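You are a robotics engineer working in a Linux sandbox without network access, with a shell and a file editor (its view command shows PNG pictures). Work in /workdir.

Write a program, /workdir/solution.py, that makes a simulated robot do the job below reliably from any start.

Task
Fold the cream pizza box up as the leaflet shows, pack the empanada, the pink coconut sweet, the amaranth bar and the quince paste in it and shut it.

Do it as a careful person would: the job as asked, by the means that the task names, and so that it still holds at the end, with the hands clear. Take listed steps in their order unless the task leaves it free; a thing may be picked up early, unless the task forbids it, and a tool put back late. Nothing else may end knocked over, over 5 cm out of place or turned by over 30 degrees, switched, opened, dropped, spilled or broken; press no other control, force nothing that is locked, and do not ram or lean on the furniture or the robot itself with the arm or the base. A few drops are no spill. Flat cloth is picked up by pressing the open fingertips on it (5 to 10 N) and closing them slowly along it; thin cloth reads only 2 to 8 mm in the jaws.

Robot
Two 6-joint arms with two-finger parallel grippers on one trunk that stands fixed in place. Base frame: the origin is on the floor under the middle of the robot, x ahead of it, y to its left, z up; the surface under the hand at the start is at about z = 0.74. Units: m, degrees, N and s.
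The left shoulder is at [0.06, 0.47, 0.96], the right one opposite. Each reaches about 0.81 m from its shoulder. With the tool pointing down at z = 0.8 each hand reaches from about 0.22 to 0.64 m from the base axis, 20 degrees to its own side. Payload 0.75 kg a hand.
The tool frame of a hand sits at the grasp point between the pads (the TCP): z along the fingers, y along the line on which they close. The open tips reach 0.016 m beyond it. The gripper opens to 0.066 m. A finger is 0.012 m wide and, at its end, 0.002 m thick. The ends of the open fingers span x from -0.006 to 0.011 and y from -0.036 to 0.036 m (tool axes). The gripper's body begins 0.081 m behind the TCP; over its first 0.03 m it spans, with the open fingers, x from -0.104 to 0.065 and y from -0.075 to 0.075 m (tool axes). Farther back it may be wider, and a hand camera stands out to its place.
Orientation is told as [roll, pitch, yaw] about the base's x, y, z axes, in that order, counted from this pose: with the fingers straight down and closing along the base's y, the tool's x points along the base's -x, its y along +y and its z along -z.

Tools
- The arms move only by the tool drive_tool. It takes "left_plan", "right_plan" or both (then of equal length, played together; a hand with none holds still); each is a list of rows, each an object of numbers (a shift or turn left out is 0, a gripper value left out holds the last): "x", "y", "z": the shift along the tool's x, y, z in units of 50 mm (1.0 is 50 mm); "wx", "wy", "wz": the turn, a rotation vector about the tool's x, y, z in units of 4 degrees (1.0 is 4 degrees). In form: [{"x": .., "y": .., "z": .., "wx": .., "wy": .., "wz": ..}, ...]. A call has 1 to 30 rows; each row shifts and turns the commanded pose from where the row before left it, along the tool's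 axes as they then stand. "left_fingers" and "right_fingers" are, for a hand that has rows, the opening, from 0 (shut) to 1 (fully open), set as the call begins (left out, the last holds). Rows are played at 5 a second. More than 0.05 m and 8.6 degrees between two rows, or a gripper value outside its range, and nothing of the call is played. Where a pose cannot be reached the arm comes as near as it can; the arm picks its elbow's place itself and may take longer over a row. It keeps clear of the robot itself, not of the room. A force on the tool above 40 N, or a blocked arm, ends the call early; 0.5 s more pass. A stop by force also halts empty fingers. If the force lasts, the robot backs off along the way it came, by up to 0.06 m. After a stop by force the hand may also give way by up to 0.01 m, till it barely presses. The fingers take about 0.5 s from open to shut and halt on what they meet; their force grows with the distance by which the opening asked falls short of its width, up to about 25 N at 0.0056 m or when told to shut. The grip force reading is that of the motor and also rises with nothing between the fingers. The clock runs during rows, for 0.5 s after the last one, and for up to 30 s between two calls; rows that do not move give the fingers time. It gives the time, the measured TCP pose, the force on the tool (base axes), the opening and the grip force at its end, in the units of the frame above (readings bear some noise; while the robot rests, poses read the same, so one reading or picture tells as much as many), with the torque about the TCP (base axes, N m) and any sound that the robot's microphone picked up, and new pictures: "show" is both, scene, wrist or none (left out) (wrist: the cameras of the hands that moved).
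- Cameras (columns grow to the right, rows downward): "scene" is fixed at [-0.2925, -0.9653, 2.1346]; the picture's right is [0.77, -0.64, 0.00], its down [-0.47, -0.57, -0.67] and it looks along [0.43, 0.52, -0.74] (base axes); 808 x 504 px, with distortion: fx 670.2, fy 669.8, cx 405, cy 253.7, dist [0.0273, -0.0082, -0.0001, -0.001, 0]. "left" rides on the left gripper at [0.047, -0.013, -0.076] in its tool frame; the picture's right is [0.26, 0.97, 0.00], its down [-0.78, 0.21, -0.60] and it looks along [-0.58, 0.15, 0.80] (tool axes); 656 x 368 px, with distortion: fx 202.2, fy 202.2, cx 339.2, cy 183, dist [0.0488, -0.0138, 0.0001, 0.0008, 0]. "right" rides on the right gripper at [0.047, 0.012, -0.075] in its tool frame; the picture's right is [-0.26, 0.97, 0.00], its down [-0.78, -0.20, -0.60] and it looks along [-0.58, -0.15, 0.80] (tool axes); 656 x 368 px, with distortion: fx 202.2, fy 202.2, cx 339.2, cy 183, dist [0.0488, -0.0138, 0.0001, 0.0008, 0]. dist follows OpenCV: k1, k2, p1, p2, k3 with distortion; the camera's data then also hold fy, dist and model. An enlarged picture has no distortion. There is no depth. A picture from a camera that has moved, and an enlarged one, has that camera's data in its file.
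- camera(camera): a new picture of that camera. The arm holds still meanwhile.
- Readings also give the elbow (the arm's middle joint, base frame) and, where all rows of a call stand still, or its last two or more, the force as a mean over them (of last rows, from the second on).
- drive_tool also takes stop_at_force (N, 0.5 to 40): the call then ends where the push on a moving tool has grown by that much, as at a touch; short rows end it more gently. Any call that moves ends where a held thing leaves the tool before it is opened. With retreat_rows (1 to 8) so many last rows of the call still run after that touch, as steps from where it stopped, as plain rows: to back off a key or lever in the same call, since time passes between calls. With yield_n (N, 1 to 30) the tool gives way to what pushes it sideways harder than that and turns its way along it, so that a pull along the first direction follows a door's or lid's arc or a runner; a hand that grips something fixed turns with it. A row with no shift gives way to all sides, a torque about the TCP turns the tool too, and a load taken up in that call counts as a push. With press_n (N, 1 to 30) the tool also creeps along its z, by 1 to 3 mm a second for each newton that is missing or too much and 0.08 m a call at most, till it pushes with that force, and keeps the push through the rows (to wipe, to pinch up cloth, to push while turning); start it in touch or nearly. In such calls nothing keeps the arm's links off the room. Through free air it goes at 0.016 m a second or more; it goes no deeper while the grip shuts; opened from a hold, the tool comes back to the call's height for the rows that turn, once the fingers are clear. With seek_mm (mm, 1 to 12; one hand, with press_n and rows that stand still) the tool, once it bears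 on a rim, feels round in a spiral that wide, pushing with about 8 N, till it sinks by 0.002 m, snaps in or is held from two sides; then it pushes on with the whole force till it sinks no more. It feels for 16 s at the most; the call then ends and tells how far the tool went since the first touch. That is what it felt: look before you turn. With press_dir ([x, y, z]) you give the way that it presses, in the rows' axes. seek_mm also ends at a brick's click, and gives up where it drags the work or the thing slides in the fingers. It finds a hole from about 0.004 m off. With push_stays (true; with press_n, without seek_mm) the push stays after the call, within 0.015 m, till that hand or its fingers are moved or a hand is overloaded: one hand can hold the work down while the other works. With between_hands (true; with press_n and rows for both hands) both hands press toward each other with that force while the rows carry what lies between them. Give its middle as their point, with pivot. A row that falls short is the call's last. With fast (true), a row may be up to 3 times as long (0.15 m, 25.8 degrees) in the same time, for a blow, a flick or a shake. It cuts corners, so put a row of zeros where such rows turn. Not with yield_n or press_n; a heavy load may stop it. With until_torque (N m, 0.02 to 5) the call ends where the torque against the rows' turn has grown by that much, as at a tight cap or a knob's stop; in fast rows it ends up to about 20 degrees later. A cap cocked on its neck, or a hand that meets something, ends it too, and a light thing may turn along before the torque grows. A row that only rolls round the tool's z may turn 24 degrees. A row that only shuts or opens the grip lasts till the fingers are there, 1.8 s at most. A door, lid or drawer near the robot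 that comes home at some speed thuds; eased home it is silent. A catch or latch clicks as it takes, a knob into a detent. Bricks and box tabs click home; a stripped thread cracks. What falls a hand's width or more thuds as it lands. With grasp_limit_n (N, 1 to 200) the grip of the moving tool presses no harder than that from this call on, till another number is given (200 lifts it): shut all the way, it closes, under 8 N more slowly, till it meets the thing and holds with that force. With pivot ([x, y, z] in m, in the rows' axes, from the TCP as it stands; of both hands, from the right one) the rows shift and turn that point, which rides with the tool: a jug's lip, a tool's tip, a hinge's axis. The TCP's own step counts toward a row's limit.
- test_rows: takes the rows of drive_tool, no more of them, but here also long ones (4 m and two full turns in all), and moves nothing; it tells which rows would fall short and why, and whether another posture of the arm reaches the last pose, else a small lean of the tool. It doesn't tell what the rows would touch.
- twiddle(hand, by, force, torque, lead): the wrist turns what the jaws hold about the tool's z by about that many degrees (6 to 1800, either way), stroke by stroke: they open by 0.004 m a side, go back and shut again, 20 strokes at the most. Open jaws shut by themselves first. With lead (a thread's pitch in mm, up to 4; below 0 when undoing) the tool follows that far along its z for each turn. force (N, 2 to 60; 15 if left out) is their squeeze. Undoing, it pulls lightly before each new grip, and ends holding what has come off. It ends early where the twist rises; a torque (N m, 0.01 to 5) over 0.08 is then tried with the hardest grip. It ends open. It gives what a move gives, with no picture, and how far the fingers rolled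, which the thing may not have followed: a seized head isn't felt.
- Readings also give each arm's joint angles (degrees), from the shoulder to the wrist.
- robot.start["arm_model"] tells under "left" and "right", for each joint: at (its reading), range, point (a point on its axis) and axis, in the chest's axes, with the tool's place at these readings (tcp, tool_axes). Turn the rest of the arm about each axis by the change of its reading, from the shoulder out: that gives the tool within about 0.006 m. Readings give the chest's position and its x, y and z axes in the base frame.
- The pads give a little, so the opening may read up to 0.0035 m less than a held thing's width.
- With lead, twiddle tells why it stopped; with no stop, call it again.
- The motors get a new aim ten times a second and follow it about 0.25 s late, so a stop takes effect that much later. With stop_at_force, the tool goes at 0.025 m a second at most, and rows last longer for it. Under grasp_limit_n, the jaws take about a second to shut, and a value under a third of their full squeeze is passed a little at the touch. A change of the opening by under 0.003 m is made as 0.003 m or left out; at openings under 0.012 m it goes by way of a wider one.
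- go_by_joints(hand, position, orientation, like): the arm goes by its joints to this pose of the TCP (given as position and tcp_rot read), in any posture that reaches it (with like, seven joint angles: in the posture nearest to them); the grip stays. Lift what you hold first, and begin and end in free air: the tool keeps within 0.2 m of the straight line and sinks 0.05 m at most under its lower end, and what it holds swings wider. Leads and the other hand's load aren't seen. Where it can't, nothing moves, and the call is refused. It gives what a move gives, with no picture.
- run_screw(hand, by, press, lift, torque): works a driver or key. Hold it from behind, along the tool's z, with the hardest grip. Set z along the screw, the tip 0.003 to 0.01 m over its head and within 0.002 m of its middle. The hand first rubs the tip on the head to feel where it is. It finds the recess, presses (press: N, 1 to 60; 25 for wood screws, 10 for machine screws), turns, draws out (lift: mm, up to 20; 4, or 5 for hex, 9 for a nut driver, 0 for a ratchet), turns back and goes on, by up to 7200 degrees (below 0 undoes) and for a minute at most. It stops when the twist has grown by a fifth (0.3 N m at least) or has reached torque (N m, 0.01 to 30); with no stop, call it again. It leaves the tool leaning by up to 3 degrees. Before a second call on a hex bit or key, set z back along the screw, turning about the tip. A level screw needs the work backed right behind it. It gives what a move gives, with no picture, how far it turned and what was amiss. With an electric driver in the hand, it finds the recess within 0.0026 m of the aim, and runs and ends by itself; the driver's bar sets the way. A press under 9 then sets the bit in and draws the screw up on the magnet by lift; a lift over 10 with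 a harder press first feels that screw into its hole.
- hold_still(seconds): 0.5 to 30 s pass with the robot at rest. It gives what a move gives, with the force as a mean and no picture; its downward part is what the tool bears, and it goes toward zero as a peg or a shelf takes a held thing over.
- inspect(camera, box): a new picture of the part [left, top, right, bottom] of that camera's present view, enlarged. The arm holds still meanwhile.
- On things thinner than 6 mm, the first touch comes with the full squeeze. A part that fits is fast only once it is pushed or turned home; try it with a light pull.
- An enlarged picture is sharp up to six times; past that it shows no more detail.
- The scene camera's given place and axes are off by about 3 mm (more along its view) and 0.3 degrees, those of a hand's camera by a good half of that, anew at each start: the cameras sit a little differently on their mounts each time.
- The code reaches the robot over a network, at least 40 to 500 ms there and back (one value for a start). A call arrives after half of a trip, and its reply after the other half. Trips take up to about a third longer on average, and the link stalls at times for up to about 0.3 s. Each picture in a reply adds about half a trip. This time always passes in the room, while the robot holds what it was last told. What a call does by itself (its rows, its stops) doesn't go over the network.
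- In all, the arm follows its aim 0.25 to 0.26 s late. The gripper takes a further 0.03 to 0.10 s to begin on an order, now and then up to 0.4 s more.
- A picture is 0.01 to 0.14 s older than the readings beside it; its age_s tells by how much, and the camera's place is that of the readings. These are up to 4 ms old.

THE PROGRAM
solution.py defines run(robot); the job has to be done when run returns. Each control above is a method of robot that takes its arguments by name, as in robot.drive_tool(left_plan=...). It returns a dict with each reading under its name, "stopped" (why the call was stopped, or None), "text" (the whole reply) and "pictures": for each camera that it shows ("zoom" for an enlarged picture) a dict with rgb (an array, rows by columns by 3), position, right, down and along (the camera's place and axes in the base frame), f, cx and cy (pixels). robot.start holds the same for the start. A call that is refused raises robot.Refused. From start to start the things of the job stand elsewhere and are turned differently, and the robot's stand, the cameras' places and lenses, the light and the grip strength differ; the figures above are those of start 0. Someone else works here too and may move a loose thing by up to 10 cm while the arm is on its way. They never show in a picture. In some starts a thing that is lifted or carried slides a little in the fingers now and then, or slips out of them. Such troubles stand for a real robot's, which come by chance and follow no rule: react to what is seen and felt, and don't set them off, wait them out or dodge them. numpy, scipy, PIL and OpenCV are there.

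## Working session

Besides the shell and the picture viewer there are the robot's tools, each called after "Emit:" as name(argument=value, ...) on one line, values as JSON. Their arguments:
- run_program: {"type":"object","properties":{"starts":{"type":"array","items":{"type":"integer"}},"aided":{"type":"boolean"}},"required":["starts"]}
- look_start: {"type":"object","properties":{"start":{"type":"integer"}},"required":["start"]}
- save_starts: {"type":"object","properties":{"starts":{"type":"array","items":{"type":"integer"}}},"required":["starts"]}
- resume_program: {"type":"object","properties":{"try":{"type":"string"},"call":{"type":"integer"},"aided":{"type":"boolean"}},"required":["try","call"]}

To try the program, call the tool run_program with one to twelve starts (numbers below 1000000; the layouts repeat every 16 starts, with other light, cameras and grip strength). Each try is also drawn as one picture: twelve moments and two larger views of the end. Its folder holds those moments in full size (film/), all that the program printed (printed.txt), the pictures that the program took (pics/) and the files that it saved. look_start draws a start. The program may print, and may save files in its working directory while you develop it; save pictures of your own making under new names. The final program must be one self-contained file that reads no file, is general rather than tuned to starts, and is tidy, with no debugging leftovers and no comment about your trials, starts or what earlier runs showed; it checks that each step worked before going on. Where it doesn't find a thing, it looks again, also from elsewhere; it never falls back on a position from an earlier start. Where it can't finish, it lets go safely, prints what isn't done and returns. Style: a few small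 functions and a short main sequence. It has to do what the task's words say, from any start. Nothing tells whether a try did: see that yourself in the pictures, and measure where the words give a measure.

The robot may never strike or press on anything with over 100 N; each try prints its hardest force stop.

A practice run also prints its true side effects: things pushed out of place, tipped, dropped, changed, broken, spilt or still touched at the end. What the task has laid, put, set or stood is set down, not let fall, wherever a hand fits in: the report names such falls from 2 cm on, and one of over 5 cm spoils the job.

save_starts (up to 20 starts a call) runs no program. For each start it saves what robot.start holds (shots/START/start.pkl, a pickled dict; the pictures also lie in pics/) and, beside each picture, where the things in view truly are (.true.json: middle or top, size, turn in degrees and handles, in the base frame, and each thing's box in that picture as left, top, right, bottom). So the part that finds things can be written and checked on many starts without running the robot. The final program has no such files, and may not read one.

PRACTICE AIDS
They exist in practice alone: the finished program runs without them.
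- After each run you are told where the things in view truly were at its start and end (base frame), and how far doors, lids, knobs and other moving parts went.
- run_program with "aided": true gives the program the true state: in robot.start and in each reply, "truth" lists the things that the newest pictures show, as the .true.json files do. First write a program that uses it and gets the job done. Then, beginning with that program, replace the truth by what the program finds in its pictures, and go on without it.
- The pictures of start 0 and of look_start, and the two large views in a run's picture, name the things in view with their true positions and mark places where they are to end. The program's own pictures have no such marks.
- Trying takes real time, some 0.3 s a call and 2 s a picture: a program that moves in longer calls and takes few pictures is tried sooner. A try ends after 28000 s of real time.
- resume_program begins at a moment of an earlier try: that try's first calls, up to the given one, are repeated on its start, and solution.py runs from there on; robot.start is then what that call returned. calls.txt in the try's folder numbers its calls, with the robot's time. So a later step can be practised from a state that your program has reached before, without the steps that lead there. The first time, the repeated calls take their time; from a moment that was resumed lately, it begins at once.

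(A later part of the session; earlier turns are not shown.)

```bash
cd /workdir && cat src/7_food.py src/8_main.py
```

```text
# ---------------------------------------------------------------- the food

def oblong(length, width):
    return np.array([(1, 1), (-1, 1), (-1, -1), (1, -1)]) * [length / 2, width / 2]


def arc(radii, span, y=0):
    return np.array([cs(angle) * radii + [0, y] for angle in range(0, span + 1, 15)])


# A tint is (red - green, green - blue) / red. Where the quince paste mirrors a lamp it is as pink as the sweet,
# and only its dark rim tells them apart.
TINTS = {'brown': [(0.28, 0.3), (0.33, 0.34)], 'yellow': [(0.11, 0.22)],
         'red': [(0.2, -0.11), (0.28, -0.15), (0.3, -0.06), (0.38, -0.04), (0.46, -0.02), (0.54, 0.02), (0.66, 0.07)],
         'wood and card': [(0.14, 0.17), (0.18, 0.19), (0.24, 0.19), (0.04, 0.05), (0.1, 0.1)]}
# Plain is the score of a plain sighting. The place is in the box; the hand's lean keeps it within reach.
Food = namedtuple('Food', 'name top symmetry colour dark plain place lean')
FOODS = [Food('empanada', arc([39.5, 37], 180, -18.5), 360, 'brown', None, 0.45, (-31, 35), 18),
         Food('amaranth bar', oblong(70, 36), 180, 'yellow', None, 0.25, (32, 38), 18),
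         Food('pink coconut sweet', arc([23, 23], 345), 1, 'red', False, 0.55, (-27, -36), 8),
         Food('quince paste', oblong(50, 36), 180, 'red', True, 0.6, (32, -35), 8)]
BOARD = 9
LOOKOUTS = [(350, -290, 210, 180, 10, 0), (470, -290, 190, 180, 10, 0), (400, -200, 170, -90, 18, 90),
            (340, -260, 200, -60, 8, -40), (400, -60, 150, -90, 18, 90)]


def likeness(view, food, ground):
    """For points of a 2 mm grid, the chance that the picture shows this food there."""
    pixels = view.project(ground)
    seen = view.sample(view.clear, pixels) * (apply(inv(view.T), ground)[..., 2] > 25)
    red, green, blue = cv2.split(view.sample(cv2.GaussianBlur(view.rgb, (0, 0), 1), pixels))
    tint = np.stack([red - green, green - blue], -1) / (red[..., None] + 2)
    near = {colour: np.exp(-np.min([((tint - own) ** 2).sum(-1) for own in tints], axis=0) / 0.0015)
            for colour, tints in TINTS.items()}
    chance = seen * near[food.colour] / (sum(near.values()) + 1e-4)
    if food.dark is not None:
        chance *= (cv2.blur(chance * (tint[..., 0] > 0.47), (25, 25)) > 0.02) == food.dark
    return chance.astype(np.float32)


def spot(view, food, near, reach):
    """How plainly the food is seen within reach of a point and on its level, and the pose of its underside."""
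    steps = np.arange(-reach - 50, reach + 51, 2.0)
    table = likeness(view, food, np.stack([*np.meshgrid(steps, steps), np.full((len(steps),) * 2, 14)], -1) + near)
    fits = []
    for yaw in range(0, food.symmetry, 4):
        corners = np.round(8 * food.top @ turn(Z, yaw)[:2, :2].T + 400).astype(np.int32)
        shape = cv2.fillConvexPoly(np.zeros((51, 51), np.uint8), corners, 1, shift=4)
        around = cv2.dilate(shape, np.ones((13, 13))) - shape
        template = shape / shape.sum() - 1.5 * around / around.sum()
        _, best, _, cell = cv2.minMaxLoc(cv2.matchTemplate(table, template.astype(np.float32), cv2.TM_CCORR))
        fits.append((best, 2 * cell[0] - reach, 2 * cell[1] - reach, yaw))
    best, x, y, yaw = max(fits)
    return best, pose(near + [x, y, 0], turn(Z, yaw))


def locate(view, food, near, reach):
    """The food's pose, if it is fairly well seen just where it was expected or plainly seen within reach of that."""
    score, T = spot(view, food, near, 24)
    if score > 0.6 * food.plain and np.linalg.norm(T[:3, 3] - near) < 12:
        return T
    score, T = spot(view, food, near, reach)
    return T if score > food.plain else None


def grasp(food, T, ahead):
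    """Tool pose that takes the food across its width, with the camera looking roughly along a bearing."""
    look = 0 if cs(heading(T) - ahead)[0] > 0 else 180
    return post(T, 0, 0, 4.5, look + 180, food.lean, look)


def hover(arm, food):
    """Find the food and stop above it, where it is seen to lie still; give its pose, or None."""
    for lookout in LOOKOUTS * 2:
        arm.travel(post(on_table(0, 0), *lookout), 130, grip=66)
        T, ahead = locate(arm.view(), food, np.array([450, -210, TABLE + BOARD]), 280), 30
        for _ in range(3):
            if T is None:
                break
            goal = grasp(food, T, ahead)
            arm.travel(up(goal, 55), 90)
            T, ahead = locate(arm.view(), food, T[:3, 3], 120), heading(-goal)
            if T is not None and gap(grasp(food, T, ahead), goal)[0] < 15:
                return T
    return None


def holding(arm):
    return 12 < arm.width < 58


def take(arm, food, T, margin):
    """Feel with the open fingers for the level that the food lies on and take it gently; give the pose
    in which it was taken, or None if something is under a fingertip."""
    goal = grasp(food, T, heading(-arm.goal))
    arm.move([up(goal, 35), up(goal, 18)], step=8, grip=np.ptp(food.top[:, 1]) + margin, rest=1)
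    for height in range(14, -11, -4):
        before = arm.T[2, 3]
        arm.move(up(goal, height), rest=1)
        if arm.T[2, 3] > max(before - 1.5, arm.goal[2, 3] + 2):
            break
    if arm.T[2, 3] > goal[2, 3] + 2:
        return arm.move(up(goal, 55), step=8)
    if arm.T[2, 3] < goal[2, 3] - 7:
        goal = up(goal @ pose([-4, 0, 0]), -7.5)
    arm.move(goal, rest=1)
    arm.move(goal, grip=0, limit=4, rest=7)
    arm.move(up(goal, 30), step=8)
    return goal


def set_down(arm, T):
    """Lower the hand, let go and draw back; tell whether it held something till then."""
    arm.move(up(T, 10), step=10)
    arm.move(T, step=3, rest=1)
    held = holding(arm)
    arm.move(T, grip=arm.width + 8, rest=3)
    arm.move([T @ pose([0, 0, -30]), up(T @ pose([0, 0, -30]), 45)], step=10)
    return held


def seat(box, food, z=3):
    return box.T @ pose([*food.place, z], turn(Z, 90))


def put(arm, box, food):
    """Carry the food low up to the box, lift it over the front wall, see how it sits in the fingers and set it down."""
    at = lambda z, v=food.place[1]: grasp(food, seat(box, food, z) @ pose((v - food.place[1]) * X), heading(box.T) + 90)
    if confirm(arm, box) and apply(inv(box.T), arm.T[:3, 3])[1] < -140:
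        path = [at(39, -145), at(62, -140), at(62)]
    else:
        path = [up(arm.goal, at(62)[2, 3] - arm.goal[2, 3]), at(62)]
    if holding(arm):
        arm.move(path, step=18)
        require(confirm(arm, box), 'the box is not where it was')
        arm.move(at(62), step=18)
    if holding(arm):
        above = seat(box, food, 62)[:3, 3]
        seen = locate(arm.view(), food, above, 24)
        shift = pose(np.zeros(3) if seen is None else above - seen[:3, 3] + (arm.T - arm.goal)[:3, 3] * [1, 1, 0])
        arm.move(shift @ at(62))
        if set_down(arm, shift @ at(3)):
            box.contents.add(food.name)


def well_placed(box, food, T):
    """Whether food with this pose lies in the box, clear of the wings, the flap and the places of the food to come."""
    outline = lambda each, T: apply(inv(box.T) @ T, np.insert(each.top, 2, 0, axis=1))[:, :2].astype(np.float32)
    to_come = [each for each in FOODS if each is not food and each.name not in box.contents]
    overlaps = [cv2.intersectConvexConvex(outline(food, T), outline(each, seat(box, each)))[0] for each in to_come]
    u, v = outline(food, T).T
    return np.abs(u).max() < 72 and -70 < v.min() and v.max() < 88 and sum(overlaps) < 30


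def packed(view, box, food):
    T = locate(view, food, seat(box, food)[:3, 3], 110)
    return T is not None and well_placed(box, food, T)


def missing(arm, box, foods):
    """Which of these foods are not seen to be packed from any of several places."""
    for stance in ((0, -20, 140, -90, 8, 90), (35, -35, 90, -90, 8, 90), (-30, 0, 110, -90, 18, 90)):
        if foods:
            arm.travel(post(box.T, *stance), grip=66)
            require(confirm(arm, box), 'the box is not where it was')
            view = arm.view()
            foods = [food for food in foods if not packed(view, box, food)]
    return foods


def carry(arm, box, food, taken):
    """Put the food into the box, or else back where it was taken."""
    box.contents.discard(food.name)
    try:
        put(arm, box, food)
    except Mishap:
        if holding(arm):
            arm.travel(up(taken, 30), 90)
            set_down(arm, taken)
        raise


def pack_one(arm, box, food):
    """Move the food until it is seen to be packed, or is felt to be set down in the box and seen nowhere else."""
    for margin in (24, 24, 14, 10, 10):
        T = hover(arm, food)
        if T is None:
            return require(food.name in box.contents, f'the {food.name} cannot be found')
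        if well_placed(box, food, T):
            return box.contents.add(food.name)
        taken = take(arm, food, T, margin)
        if taken is not None:
            carry(arm, box, food, taken)
            if food.name in box.contents and (packed(arm.view(), box, food) or not missing(arm, box, [food])):
                return
    raise Mishap(f'the {food.name} is not in the box')

# ---------------------------------------------------------------- the steps

SIDES_PLACE, FRONT_PLACE, ROLL_PLACE, LID_PLACE = on_table(400, 125), on_table(385, 45), on_table(385, 20), on_table(395, -45)


def bend(box, name, least, action, tries=3):
    """Work on a panel until it is seen to stand at the least angle; action is told how often it has failed."""
    for failures in range(tries):
        if box[name] >= least:
            return
        box.working = [name]
        action(failures)
    require(box[name] >= least, f'the {name} does not stay folded')


def calibrate_left(left, right, box):
    park(right)
    calibrate(left, box, 30, 4)
    bring(left, box, SIDES_PLACE, (25, 8))
    calibrate(left, box, 30)


def calibrate_right(left, right, box):
    bring(left, box, SIDES_PLACE)
    park(left)
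    calibrate(right, box, 0.7)
    right.calibrated, before = False, box.copy()
    require(look(left, box) and gap(box.T, before.T)[0] < 6, 'the blank has been moved')
    right.calibrated = True
    box.adopt(before)


def fold_sides(left, right, box):
    bring(left, box, SIDES_PLACE)
    park(right)
    bend(box, 'right side', 8, lambda again: crimp(left, box, 'right side', again, 1, 55))
    bend(box, 'left side', 8, lambda again: crimp(left, box, 'left side', again, -1, 30))
    left.travel(post(box.T, -20, 130, 100, 90, 10, -90))
    hold(right, box, -65, 22)
    bend(box, 'left side', 74, lambda again: sweep(left, box, 'left side', -1, 139 + 4 * again, 25, 58, 8, 8))
    bend(box, 'right side', 74, lambda again: sweep(left, box, 'right side', 1, 139 + 4 * again, 25, 60, 15, -17))
    for wall in ('left', 'right'):
        bend(box, f'{wall} back ear', 50, lambda _: turn_ear(left, box, wall, 135, 38))


def fold_front_ears(left, right, box):
    bring(left, box, FRONT_PLACE)
    hold(left, box, 42, 15)
    for wall in ('left', 'right'):
        box.expect(f'{wall} back ear', 68, 6)
    bend(box, 'inner wall', 22, lambda again: crimp(right, box, 'inner wall', again, -1, most=38, pitch=12), 6)
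    for wall in ('left', 'right'):
        bend(box, f'{wall} front ear', 68, lambda again: turn_ear(right, box, wall, 135 + 5 * again, 42))
        nudge(right, box, wall)
    hold(left, box, 42, 24, 24)
    bend(box, 'inner wall', 68, lambda _: curl_front(right, box))


def fold_front(left, right, box):
    if clicked(left):
        return
    bring(left, box, ROLL_PLACE)
    hold(left, box, 42, 24, 24)
    try:
        roll_front(right, box)
        press_front(left, right, box)
    finally:
        for name, angle in (LOCKED if clicked(left) else SPRUNG).items():
            box.expect(name, angle, *((0.7, 0) if clicked(left) else (6, 2)))


def fold_back_ears(left, right, box):
    bring(left, box, ROLL_PLACE, (20, 6))
    left.travel(post(box.T, -40, 160, 100, 90, 20), 90)
    hold(right, box, -8, 20, lean=32)
    for wall in ('left', 'right'):
        bend(box, f'{wall} back ear', 82, lambda again: pinch_ear(left, box, wall, 150 + 5 * again))


def fold_lid_panels(left, right, box):
    bring(left, box, LID_PLACE)
    park(right)
    bend(box, 'right wing', 8, lambda again: crimp(left, box, 'right wing', again, 1, 240))
    bend(box, 'flap', 8, lambda again: crimp(left, box, 'flap', again, 1))
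    bend(box, 'left wing', 8, lambda again: crimp(left, box, 'left wing', again, -1, 240))
    left.travel(post(box.T, 0, 300, 100, 90, 10))
    hold(right, box, 146, 22, lean=33)
    bend(box, 'left wing', 89, lambda again: sweep(left, box, 'left wing', 1, 155 + 5 * again, 5, 258, 8, 4))
    bend(box, 'right wing', 89, lambda again: sweep(left, box, 'right wing', -1, 155 + 5 * again, 5, 258, 15, -15))
    bend(box, 'flap', 48, lambda again: sweep(left, box, 'flap', 1, 104 + 5 * again, 10))
    left.travel(post(box.T, 0, 300, 100, 90, 10))


def open_lid(left, right, box):
    if box['back wall'] < 5:
        bring(left, box, LID_PLACE, (18, 6))
        left.travel(post(box.T, 0, 300, 100, 90, 10))
    hold(right, box, 10, 15, lean=28)
    bend(box, 'back wall', 14, lambda _: lift_lid(left, box))
    bend(box, 'back wall', 35, lambda _: prop_lid(left, box))
    inspect(right, box)


def pack(left, right, box):
    park(left)
    right.travel(post(box.T, 0, -70, 150, -90, 18, 90), grip=66)
    inspect(right, box)
    if not box.contents:
        bring(right, box, LID_PLACE, (30, 10))
    for food in FOODS:
        if food.name not in box.contents:
            pack_one(right, box, food)
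    for food in missing(right, box, FOODS):
        pack_one(right, box, food)


def shut(left, right, box):
    box.working = ['back wall', 'lid']
    swing_lid(left, right, box)
    tuck_lid(left, right, box)
    right.wait(10)
    inspect(right, box)
    require(box['back wall'] > 82 and box['back wall'] + box['lid'] > 175, 'the lid does not stay shut')


STEPS = [(calibrate_left, 'bringing the blank within reach'), (calibrate_right, 'calibrating both arms'),
         (fold_sides, 'the side walls and back ears'), (fold_front_ears, 'the front ears'), (fold_front, 'the front wall'),
         (fold_back_ears, 'squaring the back ears'), (fold_lid_panels, 'the wings and the flap'), (open_lid, 'the back wall'),
         (pack, 'packing'), (shut, 'shutting the lid')]


def withdraw(left, right):
    """Let go, draw both hands back along their fingers and park them."""
    for arm in (left, right):
        with suppress(Mishap):
            arm.move(arm.T, grip=arm.width + 20, limit=200, rest=2)
            arm.move(arm.T @ pose([0, 0, -50]), step=10)
    for arm in (left, right):
        with suppress(Mishap):
            park(arm)


def attempt(step, left, right, box):
    """Do a step; after a mishap let go, look afresh and try again."""
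    for failures in range(4):
        try:
            if failures and step is not calibrate_left:
                find(left, box)
            step(left, right, box)
            return True
        except Mishap as mishap:
            print(f'{step.__name__}: {mishap}')
            withdraw(left, right)
    return False


def run(robot):
    left, right = Arm(robot, 'left'), Arm(robot, 'right')
    left.other, right.other = right, left
    box = Box(on_table(430, 100))
    for done, (step, _) in enumerate(STEPS):
        if not attempt(step, left, right, box):
            return print('Not done: ' + '; '.join(words for _, words in STEPS[done:]))
    print('The box is folded, packed and shut.')
```

```bash
cd /workdir && cat src/dev.py src/x_seat.py b.sh at.sh tr.sh lgs.sh ed.py
```

```text
# ================================================================ development hooks
import os, pickle, sys, time
np.set_printoptions(precision=1, suppress=True, linewidth=250)
LOG = open('log.txt', 'a')
def log(*a): print(*a, file=LOG, flush=True)
SH = dict(zip(NAMES, '- FW WT IW BW LID LF SL FL BL WL SR FR BR WR'.split()))
D = dict(truth={}, fresh=set(), G=None, n=0, time=0, T=None, said=np.zeros(len(NAMES)))
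RESCUE, RESCUE_FOOD, STOP, MISHAPS = False, False, None, 2
def tname(n): return 'cream pizza box ' + {'flap': 'lid flap', 'left wing': 'left lid wing', 'right wing': 'right lid wing'}.get(n, n)
def where(skip=('look', 'confirm', 'approach', 'inspect', 'bend', '<lambda>', 'run', 'call', 'play', 'move', 'travel', 'send', 'dump', 'note', 'wait')):
    f, out = sys._getframe(1), []
    while f:
        c = f.f_code.co_name
        if f.f_code.co_filename == where.__code__.co_filename and c not in skip and not c.startswith('dev_'):
            k = f.f_locals.get('name', f.f_locals.get('wall', '')) if len(out) == 0 else ''
            out.append(c + (':' + SH.get(k, k)[:4] if isinstance(k, str) and k else ''))
        f = f.f_back
    return out[0] if out else ''
class Spy:
    def __init__(s, robot): s.robot, s.start, s.Refused = robot, robot.start, robot.Refused; s.note(robot.start)
    def note(s, r):
        D['time'] = r.get('time', D['time']); D['reply'] = r
        T = {t['name']: t for t in r.get('truth', [])}
        D['truth'].update(T); D['fresh'] |= set(T)
        if 'cream pizza box' in T:
            b = T['cream pizza box']; yaw = np.radians(b['yaw'])
            A, B = [(0, 0)], [b['centre'][:2]]
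            for n, p in {'left side': (-81.5, 0), 'right side': (81.5, 0), 'front wall': (0, -86.5), 'back wall': (0, 86.7)}.items():
                if tname(n) in T: A.append(p); B.append(T[tname(n)]['pivot'][:2])
            A, B = np.array(A), 1000 * np.array(B); a, c = A - A.mean(0), B - B.mean(0)
            if len(A) > 2: yaw = np.clip(np.arctan2((a[:, 0] * c[:, 1] - a[:, 1] * c[:, 0]).sum(), (a * c).sum()), yaw - .0087, yaw + .0087)
            R = turn(Z, np.degrees(yaw)); D['T'] = pose(np.r_[B.mean(0) - R[:2, :2] @ A.mean(0), TABLE], R)
        if r.get('stopped'): log('  STOP', where(), r['stopped'][:70])
        for l in r.get('text', '').split('\n'):
            if 'heard' in l or 'short' in l: log('  TEXT', D['time'], l[:160])
    def __getattr__(s, n):
        def dev_call(**k):
            try: r = getattr(s.robot, n)(**k)
            except s.Refused as e: log('  REFUSED', where(), str(e)[:200]); raise
            s.note(r); return r
        return dev_call
def true_angles(): return np.array([D['truth'].get(tname(n), {}).get('now', 0.) for n in NAMES])
def said(every=False):
    A = true_angles(); s = ' '.join('%s%d' % (SH[n], round(a)) for n, a, o in zip(NAMES, A, D['said']) if abs(a - o) > 2.5 or every and abs(a) > 2)
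    D['said'] = np.where(np.abs(A - D['said']) > 2.5, A, D['said']); return s
TRACE = open('trace.txt', 'a')
call0 = Arm.call
def dev_traced(arm, control, **k):
    out = call0(arm, control, **k); r = D['reply']; f = sys._getframe(1)
    while f.f_code.co_name in ('call', 'play', 'move', 'travel', 'send', 'wait', 'dev_traced'): f = f.f_back
    s = '%6.1f %s:%d %s%s' % (r['time'], where(), f.f_lineno, arm.hand[0], {'drive_tool': len(k.get(arm.hand + '_plan', [])), 'go_by_joints': 'J'}.get(control, 'W'))
    if D['T'] is not None and D['G'] is not None:
        B = inv(D['G'] @ D['T']); I = lambda v: ','.join('%.0f' % x for x in v); P = lambda v: '%.0f,%.0f,%.1f' % tuple(v)
        A = true_angles(); old = D.get('traced', 0 * A); D['traced'] = np.where(np.abs(A - old) > 1, A, old); b = np.r_[D['T'][:2, 3], heading(D['T'])]
        s += ' +[%s] -[%s] w%.1f g%.0f F[%s]' % (P(apply(B, arm.tip(1))), P(apply(B, arm.tip(-1))), arm.width, r[arm.hand + '_grasp_force'], I(r[arm.hand + '_ft_force']))
        s += ' |F|%.0f/%.0f ' % tuple(np.linalg.norm(r[a.hand + '_ft_force']) for a in (arm, arm.other))
        s += ' '.join('%s%d' % (SH[n], round(a)) for n, a, o in zip(NAMES, A, old) if abs(a - o) > 1)
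        if np.abs((b - D.get('box', 0 * b)) / [1.5, 1.5, 1]).max() > 1: s += ' box' + I(b); D['box'] = b
    print(s, out[:40], file=TRACE, flush=True); return out
Arm.call = dev_traced
view0 = Arm.view
def dev_view(arm):
    p = arm.robot.camera(camera=arm.hand)['pictures'][arm.hand]; C = arm.T @ inv(arm.fk(arm.q))
    v = View(p, arm.gains, C, arm.mount); D.setdefault('views', []).append(((p, arm.gains, C, arm.mount), arm.hand, arm.q, arm.width)); return v
Arm.view = dev_view
def dump(kind, **k):
    os.makedirs('data', exist_ok=True); D['n'] += 1
    pickle.dump(dict(k, views=D['views'], true=D['T'], G=D['G'], A=true_angles(), fresh=np.array([tname(n) in D['fresh'] for n in NAMES]), truth=D['truth'], tag=where()), open('data/%03d_%s.pkl' % (D['n'], kind), 'wb'))
look0 = look
def dev_look(arm, box, *a, **k):
    D['views'], D['fresh'] = [], set(); prior = box.copy()
    ok = look0(arm, box, *a, **k)
    dump('look', prior=prior.__dict__, args=(a, k))
    if D['T'] is None: log(D['n'], where(), ok); return ok
    T, A = D['G'] @ D['T'], true_angles(); fresh = np.array([tname(n) in D['fresh'] for n in NAMES])
    e, da = untwist(inv(T) @ box.T)[[0, 1, 5]], (box.angles - A) * fresh
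    bad = not ok or np.abs(e / [3, 3, 1.7]).max() > 1 or np.abs(da).max() > 6
    moved = untwist(inv(prior.T) @ T)[[0, 1, 5]]; s = said()
    if bad or s or np.abs(moved / [5, 5, 2.5]).max() > 1:
        log(D['n'], where(), s, *(['moved %s' % moved.round().astype(int)] if np.abs(moved / [5, 5, 2.5]).max() > 1 else []),
            *(['| OFF' if ok else '| LOST', e.round().astype(int), *['%s%+d' % (SH[n], d) for n, d in zip(NAMES, da) if abs(d) > 6]] if bad else []))
    if RESCUE and bad:
        box.T, box.angles, box.doubts = T, np.where(fresh, A, box.angles), np.where(fresh, np.minimum(box.doubts, 2), box.doubts); return True
    return ok
look = dev_look
locate0 = locate
def true_food(food):
    t = D['truth'].get(food.name)
    return None if t is None else D['G'] @ pose([1000 * t['centre'][0], 1000 * t['centre'][1], 1000 * t['foot_top_z'][0]], turn(Z, t['yaw']))
def dev_locate(view, food, near, reach):
    D['views'] = D['views'][-1:]; score, _ = spot(view, food, near, reach); T = locate0(view, food, near, reach); R = true_food(food)
    dump('food', food=food.name, near=near, reach=reach)
    if R is None: log(D['n'], where(), food.name[:4], '%.2f' % score, None if T is None else T[:3, 3].round()); return T
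    e = None if T is None else untwist(inv(R) @ T)[[0, 1, 2, 5]]
    if e is not None: e[3] = (e[3] + 90) % 180 - 90 if food.symmetry > 1 else 0
    if (e is None) != (where() == 'packed' and np.abs(apply(inv(D['G'] @ D['T']), R[:3, 3])).max() > 80) or e is not None and np.abs(e / [4, 4, 4, 6]).max() > 1 or where() == 'packed' and score > .2: log(D['n'], where(), food.name[:4], '%.2f' % score, None if e is None else e.round().astype(int), apply(inv(D['G'] @ D['T']), R[:3, 3]).round().astype(int), round(heading(R)))
    return R if RESCUE_FOOD and food.name in D['fresh'] and (e is None or np.abs(e / [5, 8, 4, 8]).max() > 1) else T
locate = dev_locate
take0, put0 = take, put
def dev_take(arm, *a): T = take0(arm, *a); log('  BLOCKED' if T is None else '  width %.1f z %.1f' % (arm.width, apply(T, TIP)[2] - TABLE)); return T
take = dev_take
calibrate0 = calibrate
def dev_calibrate(arm, box, play, *a):
    D['views'] = []; before = box.T
    try: calibrate0(arm, box, play, *a)
    finally:
        dump('cal', before=before, play=play, start={k: v for k, v in arm.robot.start.items() if k != 'truth'})
        if D['T'] is not None and play > 5: D['G'] = box.T @ inv(D['T'])
        log('cal', arm.hand, arm.offsets, untwist(arm.mount), *([untwist(inv(D['T']) @ box.T)[[0, 1, 5]]] if D['T'] is not None else []))
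calibrate = dev_calibrate
def zoom(robot, box, half=130):
    c = D['scene']; v = apply(box.T, [0, 0, 20]) / 1000 - c['position']; z = v @ c['along']
    u, w, h = c['cx'] + c['f'] * (v @ c['right']) / z, c['cy'] + c['f'] * (v @ c['down']) / z, c['f'] * half / 1000 / z
    robot.inspect(camera='scene', box=[int(max(0, u - h * 1.6)), int(max(0, w - h)), int(min(808, u + h * 1.6)), int(min(504, w + h))])
def mark(name, left, right, box):
    left.robot.camera(camera='scene'); r = left.robot.hold_still(seconds=0.5)
    log('MARK', name, r['time'], *([D['T'][:2, 3].round(), round(heading(D['T'])), said(True)] if D['T'] is not None else []), time.strftime('%M:%S'))
    state = dict(name=name, arms=[{k: v for k, v in a.__dict__.items() if k not in ('robot', 'other')} for a in (left, right)], box=box.__dict__, D={k: v for k, v in D.items() if k not in ('views', 'reply')})
    pickle.dump(state, open('/workdir/tmp/marks/%.1f_%.4f.pkl' % (r['time'], r['left_position'][0]), 'wb'))
def resumed(robot):
    s = robot.start
    off = lambda f: abs(float(f.split('_')[0]) - s['time']) + 1000 * abs(float(f.split('_')[1][:-4]) - s['left_position'][0])
    f = min(os.listdir('/workdir/tmp/marks'), key=off); assert off(f) < 1.5, f
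    m = pickle.load(open('/workdir/tmp/marks/' + f, 'rb')); D.update(m['D'])
    left, right, box = Arm.__new__(Arm), Arm.__new__(Arm), Box(np.eye(4)); box.__dict__.update(m['box'])
    for a, b, d in zip((left, right), (right, left), m['arms']): a.__dict__.update(dict(calibrated=True), **d, robot=robot, other=b)
    return left, right, box, m['name']
def run(robot):
    robot = Spy(robot); names = [s.__name__ for s, _ in STEPS]; first = 0
    if robot.start['time'] > 0:
        left, right, box, name = resumed(robot); first = names.index(name) + 1
    else:
        left, right = Arm(robot, 'left'), Arm(robot, 'right'); left.other, right.other = right, left
        box = Box(on_table(430, 100)); D['scene'] = {k: v for k, v in robot.start['pictures']['scene'].items() if k != 'rgb'}
    def dev_step(step):
        def dev_wrapped(*a):
            try: step(*a)
            except Mishap as e:
                import traceback
                zoom(robot, box); robot.camera(camera='scene')
                log('MISHAP', e, '<'.join('%s:%d' % (f.name, f.lineno) for f in traceback.extract_tb(e.__traceback__)[:0:-1] if f.name not in ('require', '<lambda>') and f.name[:4] != 'dev_'), said(True))
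                D['mishaps'] = D.get('mishaps', 0) + 1
                if D['mishaps'] > MISHAPS: raise StopIteration
                raise
        dev_wrapped.__name__ = step.__name__
        if step.__name__ == 'calibrate_left': globals()['calibrate_left'] = dev_wrapped
        return dev_wrapped
    for step, _ in STEPS[first:]:
        try:
            if not attempt(dev_step(step), left, right, box): return log('FAILED', step.__name__)
        except StopIteration: return log('FAILED', step.__name__)
        mark(step.__name__, left, right, box)
        if step.__name__ == STOP: break
    zoom(robot, box)

def fold_back_ears(left, right, box):
    WT = lambda: (right.robot.camera(camera='right'), log('  WT', true_angles()[[2, 3]], D['time']))
    park(left)
    at = lambda z, u=0: post(box.T, u, -83, z, -90, 3, 90)
    approach(right, box, lambda: at(62), 120, grip=0, limit=200)
    right.move(at(53), step=3)
    for force in (15, 22, 27, 31, 34, 37):
        right.move(at(51), push=-force * Z, rest=3); WT()
    right.move(at(70)); WT()
STEPS[5] = (fold_back_ears, ''); STOP, MISHAPS = 'fold_back_ears', 0
#!/bin/bash
# ./b.sh [dev [extra.py]] -> solution.py
cd /workdir/src; F="$(ls [1-8]_*.py)"; [ -n "$1" ] && F="$F dev.py $2"; cat $F > ../solution.py; python3 -m py_compile ../solution.py; date +%T
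#!/bin/bash
cd /workdir; for D in $(ls -td runs/*/); do t=$(grep "^MARK $1 " $D/log.txt 2>/dev/null | tail -1 | cut -d' ' -f3); if [ -n "$t" ]; then echo $(basename $D) $(awk -v t=$t '$4=="hold_still" && ($2-t)^2<0.02 {print $1}' $D/calls.txt); break; fi; done
#!/bin/bash
# tr.sh RUNDIR regex
grep -E "$2" /workdir/runs/$1/trace.txt | awk '!/ lJ | rJ /' | sed -E 's/^ *[0-9.]+ [a-z_]+//; s/stopped in row.*/STOP/; s/ \|F\|[0-9]+\// H/' | cut -c1-140
#!/bin/bash
# ./lgs.sh RUN [regex] -> the lines of note in all logs of a run
cd /workdir; for D in runs/$1_*/; do echo "== $D"; grep -E "${2:-MISHAP|FAILED|STOP|REFUSED|LOST|TEXT|MARK shut|^cal}" $D/log.txt | cut -c1-${3:-170}; grep -A12 Traceback $D/printed.txt | tail -3; done
def sub(p,*pairs):
    p=p if p.endswith('.py') else p+'.py'
    s=open('/workdir/src/'+p).read()
    for a,b in zip(pairs[::2],pairs[1::2]):
        assert s.count(a)==1,(p,a,s.count(a)); s=s.replace(a,b)
    open('/workdir/src/'+p,'w').write(s)
def between(p,a,b,new):
    p=p if p.endswith('.py') else p+'.py'
    s=open('/workdir/src/'+p).read(); i=s.index(a); j=s.index(b,i) if b else len(s)
    open('/workdir/src/'+p,'w').write(s[:i]+new+s[j:])
```

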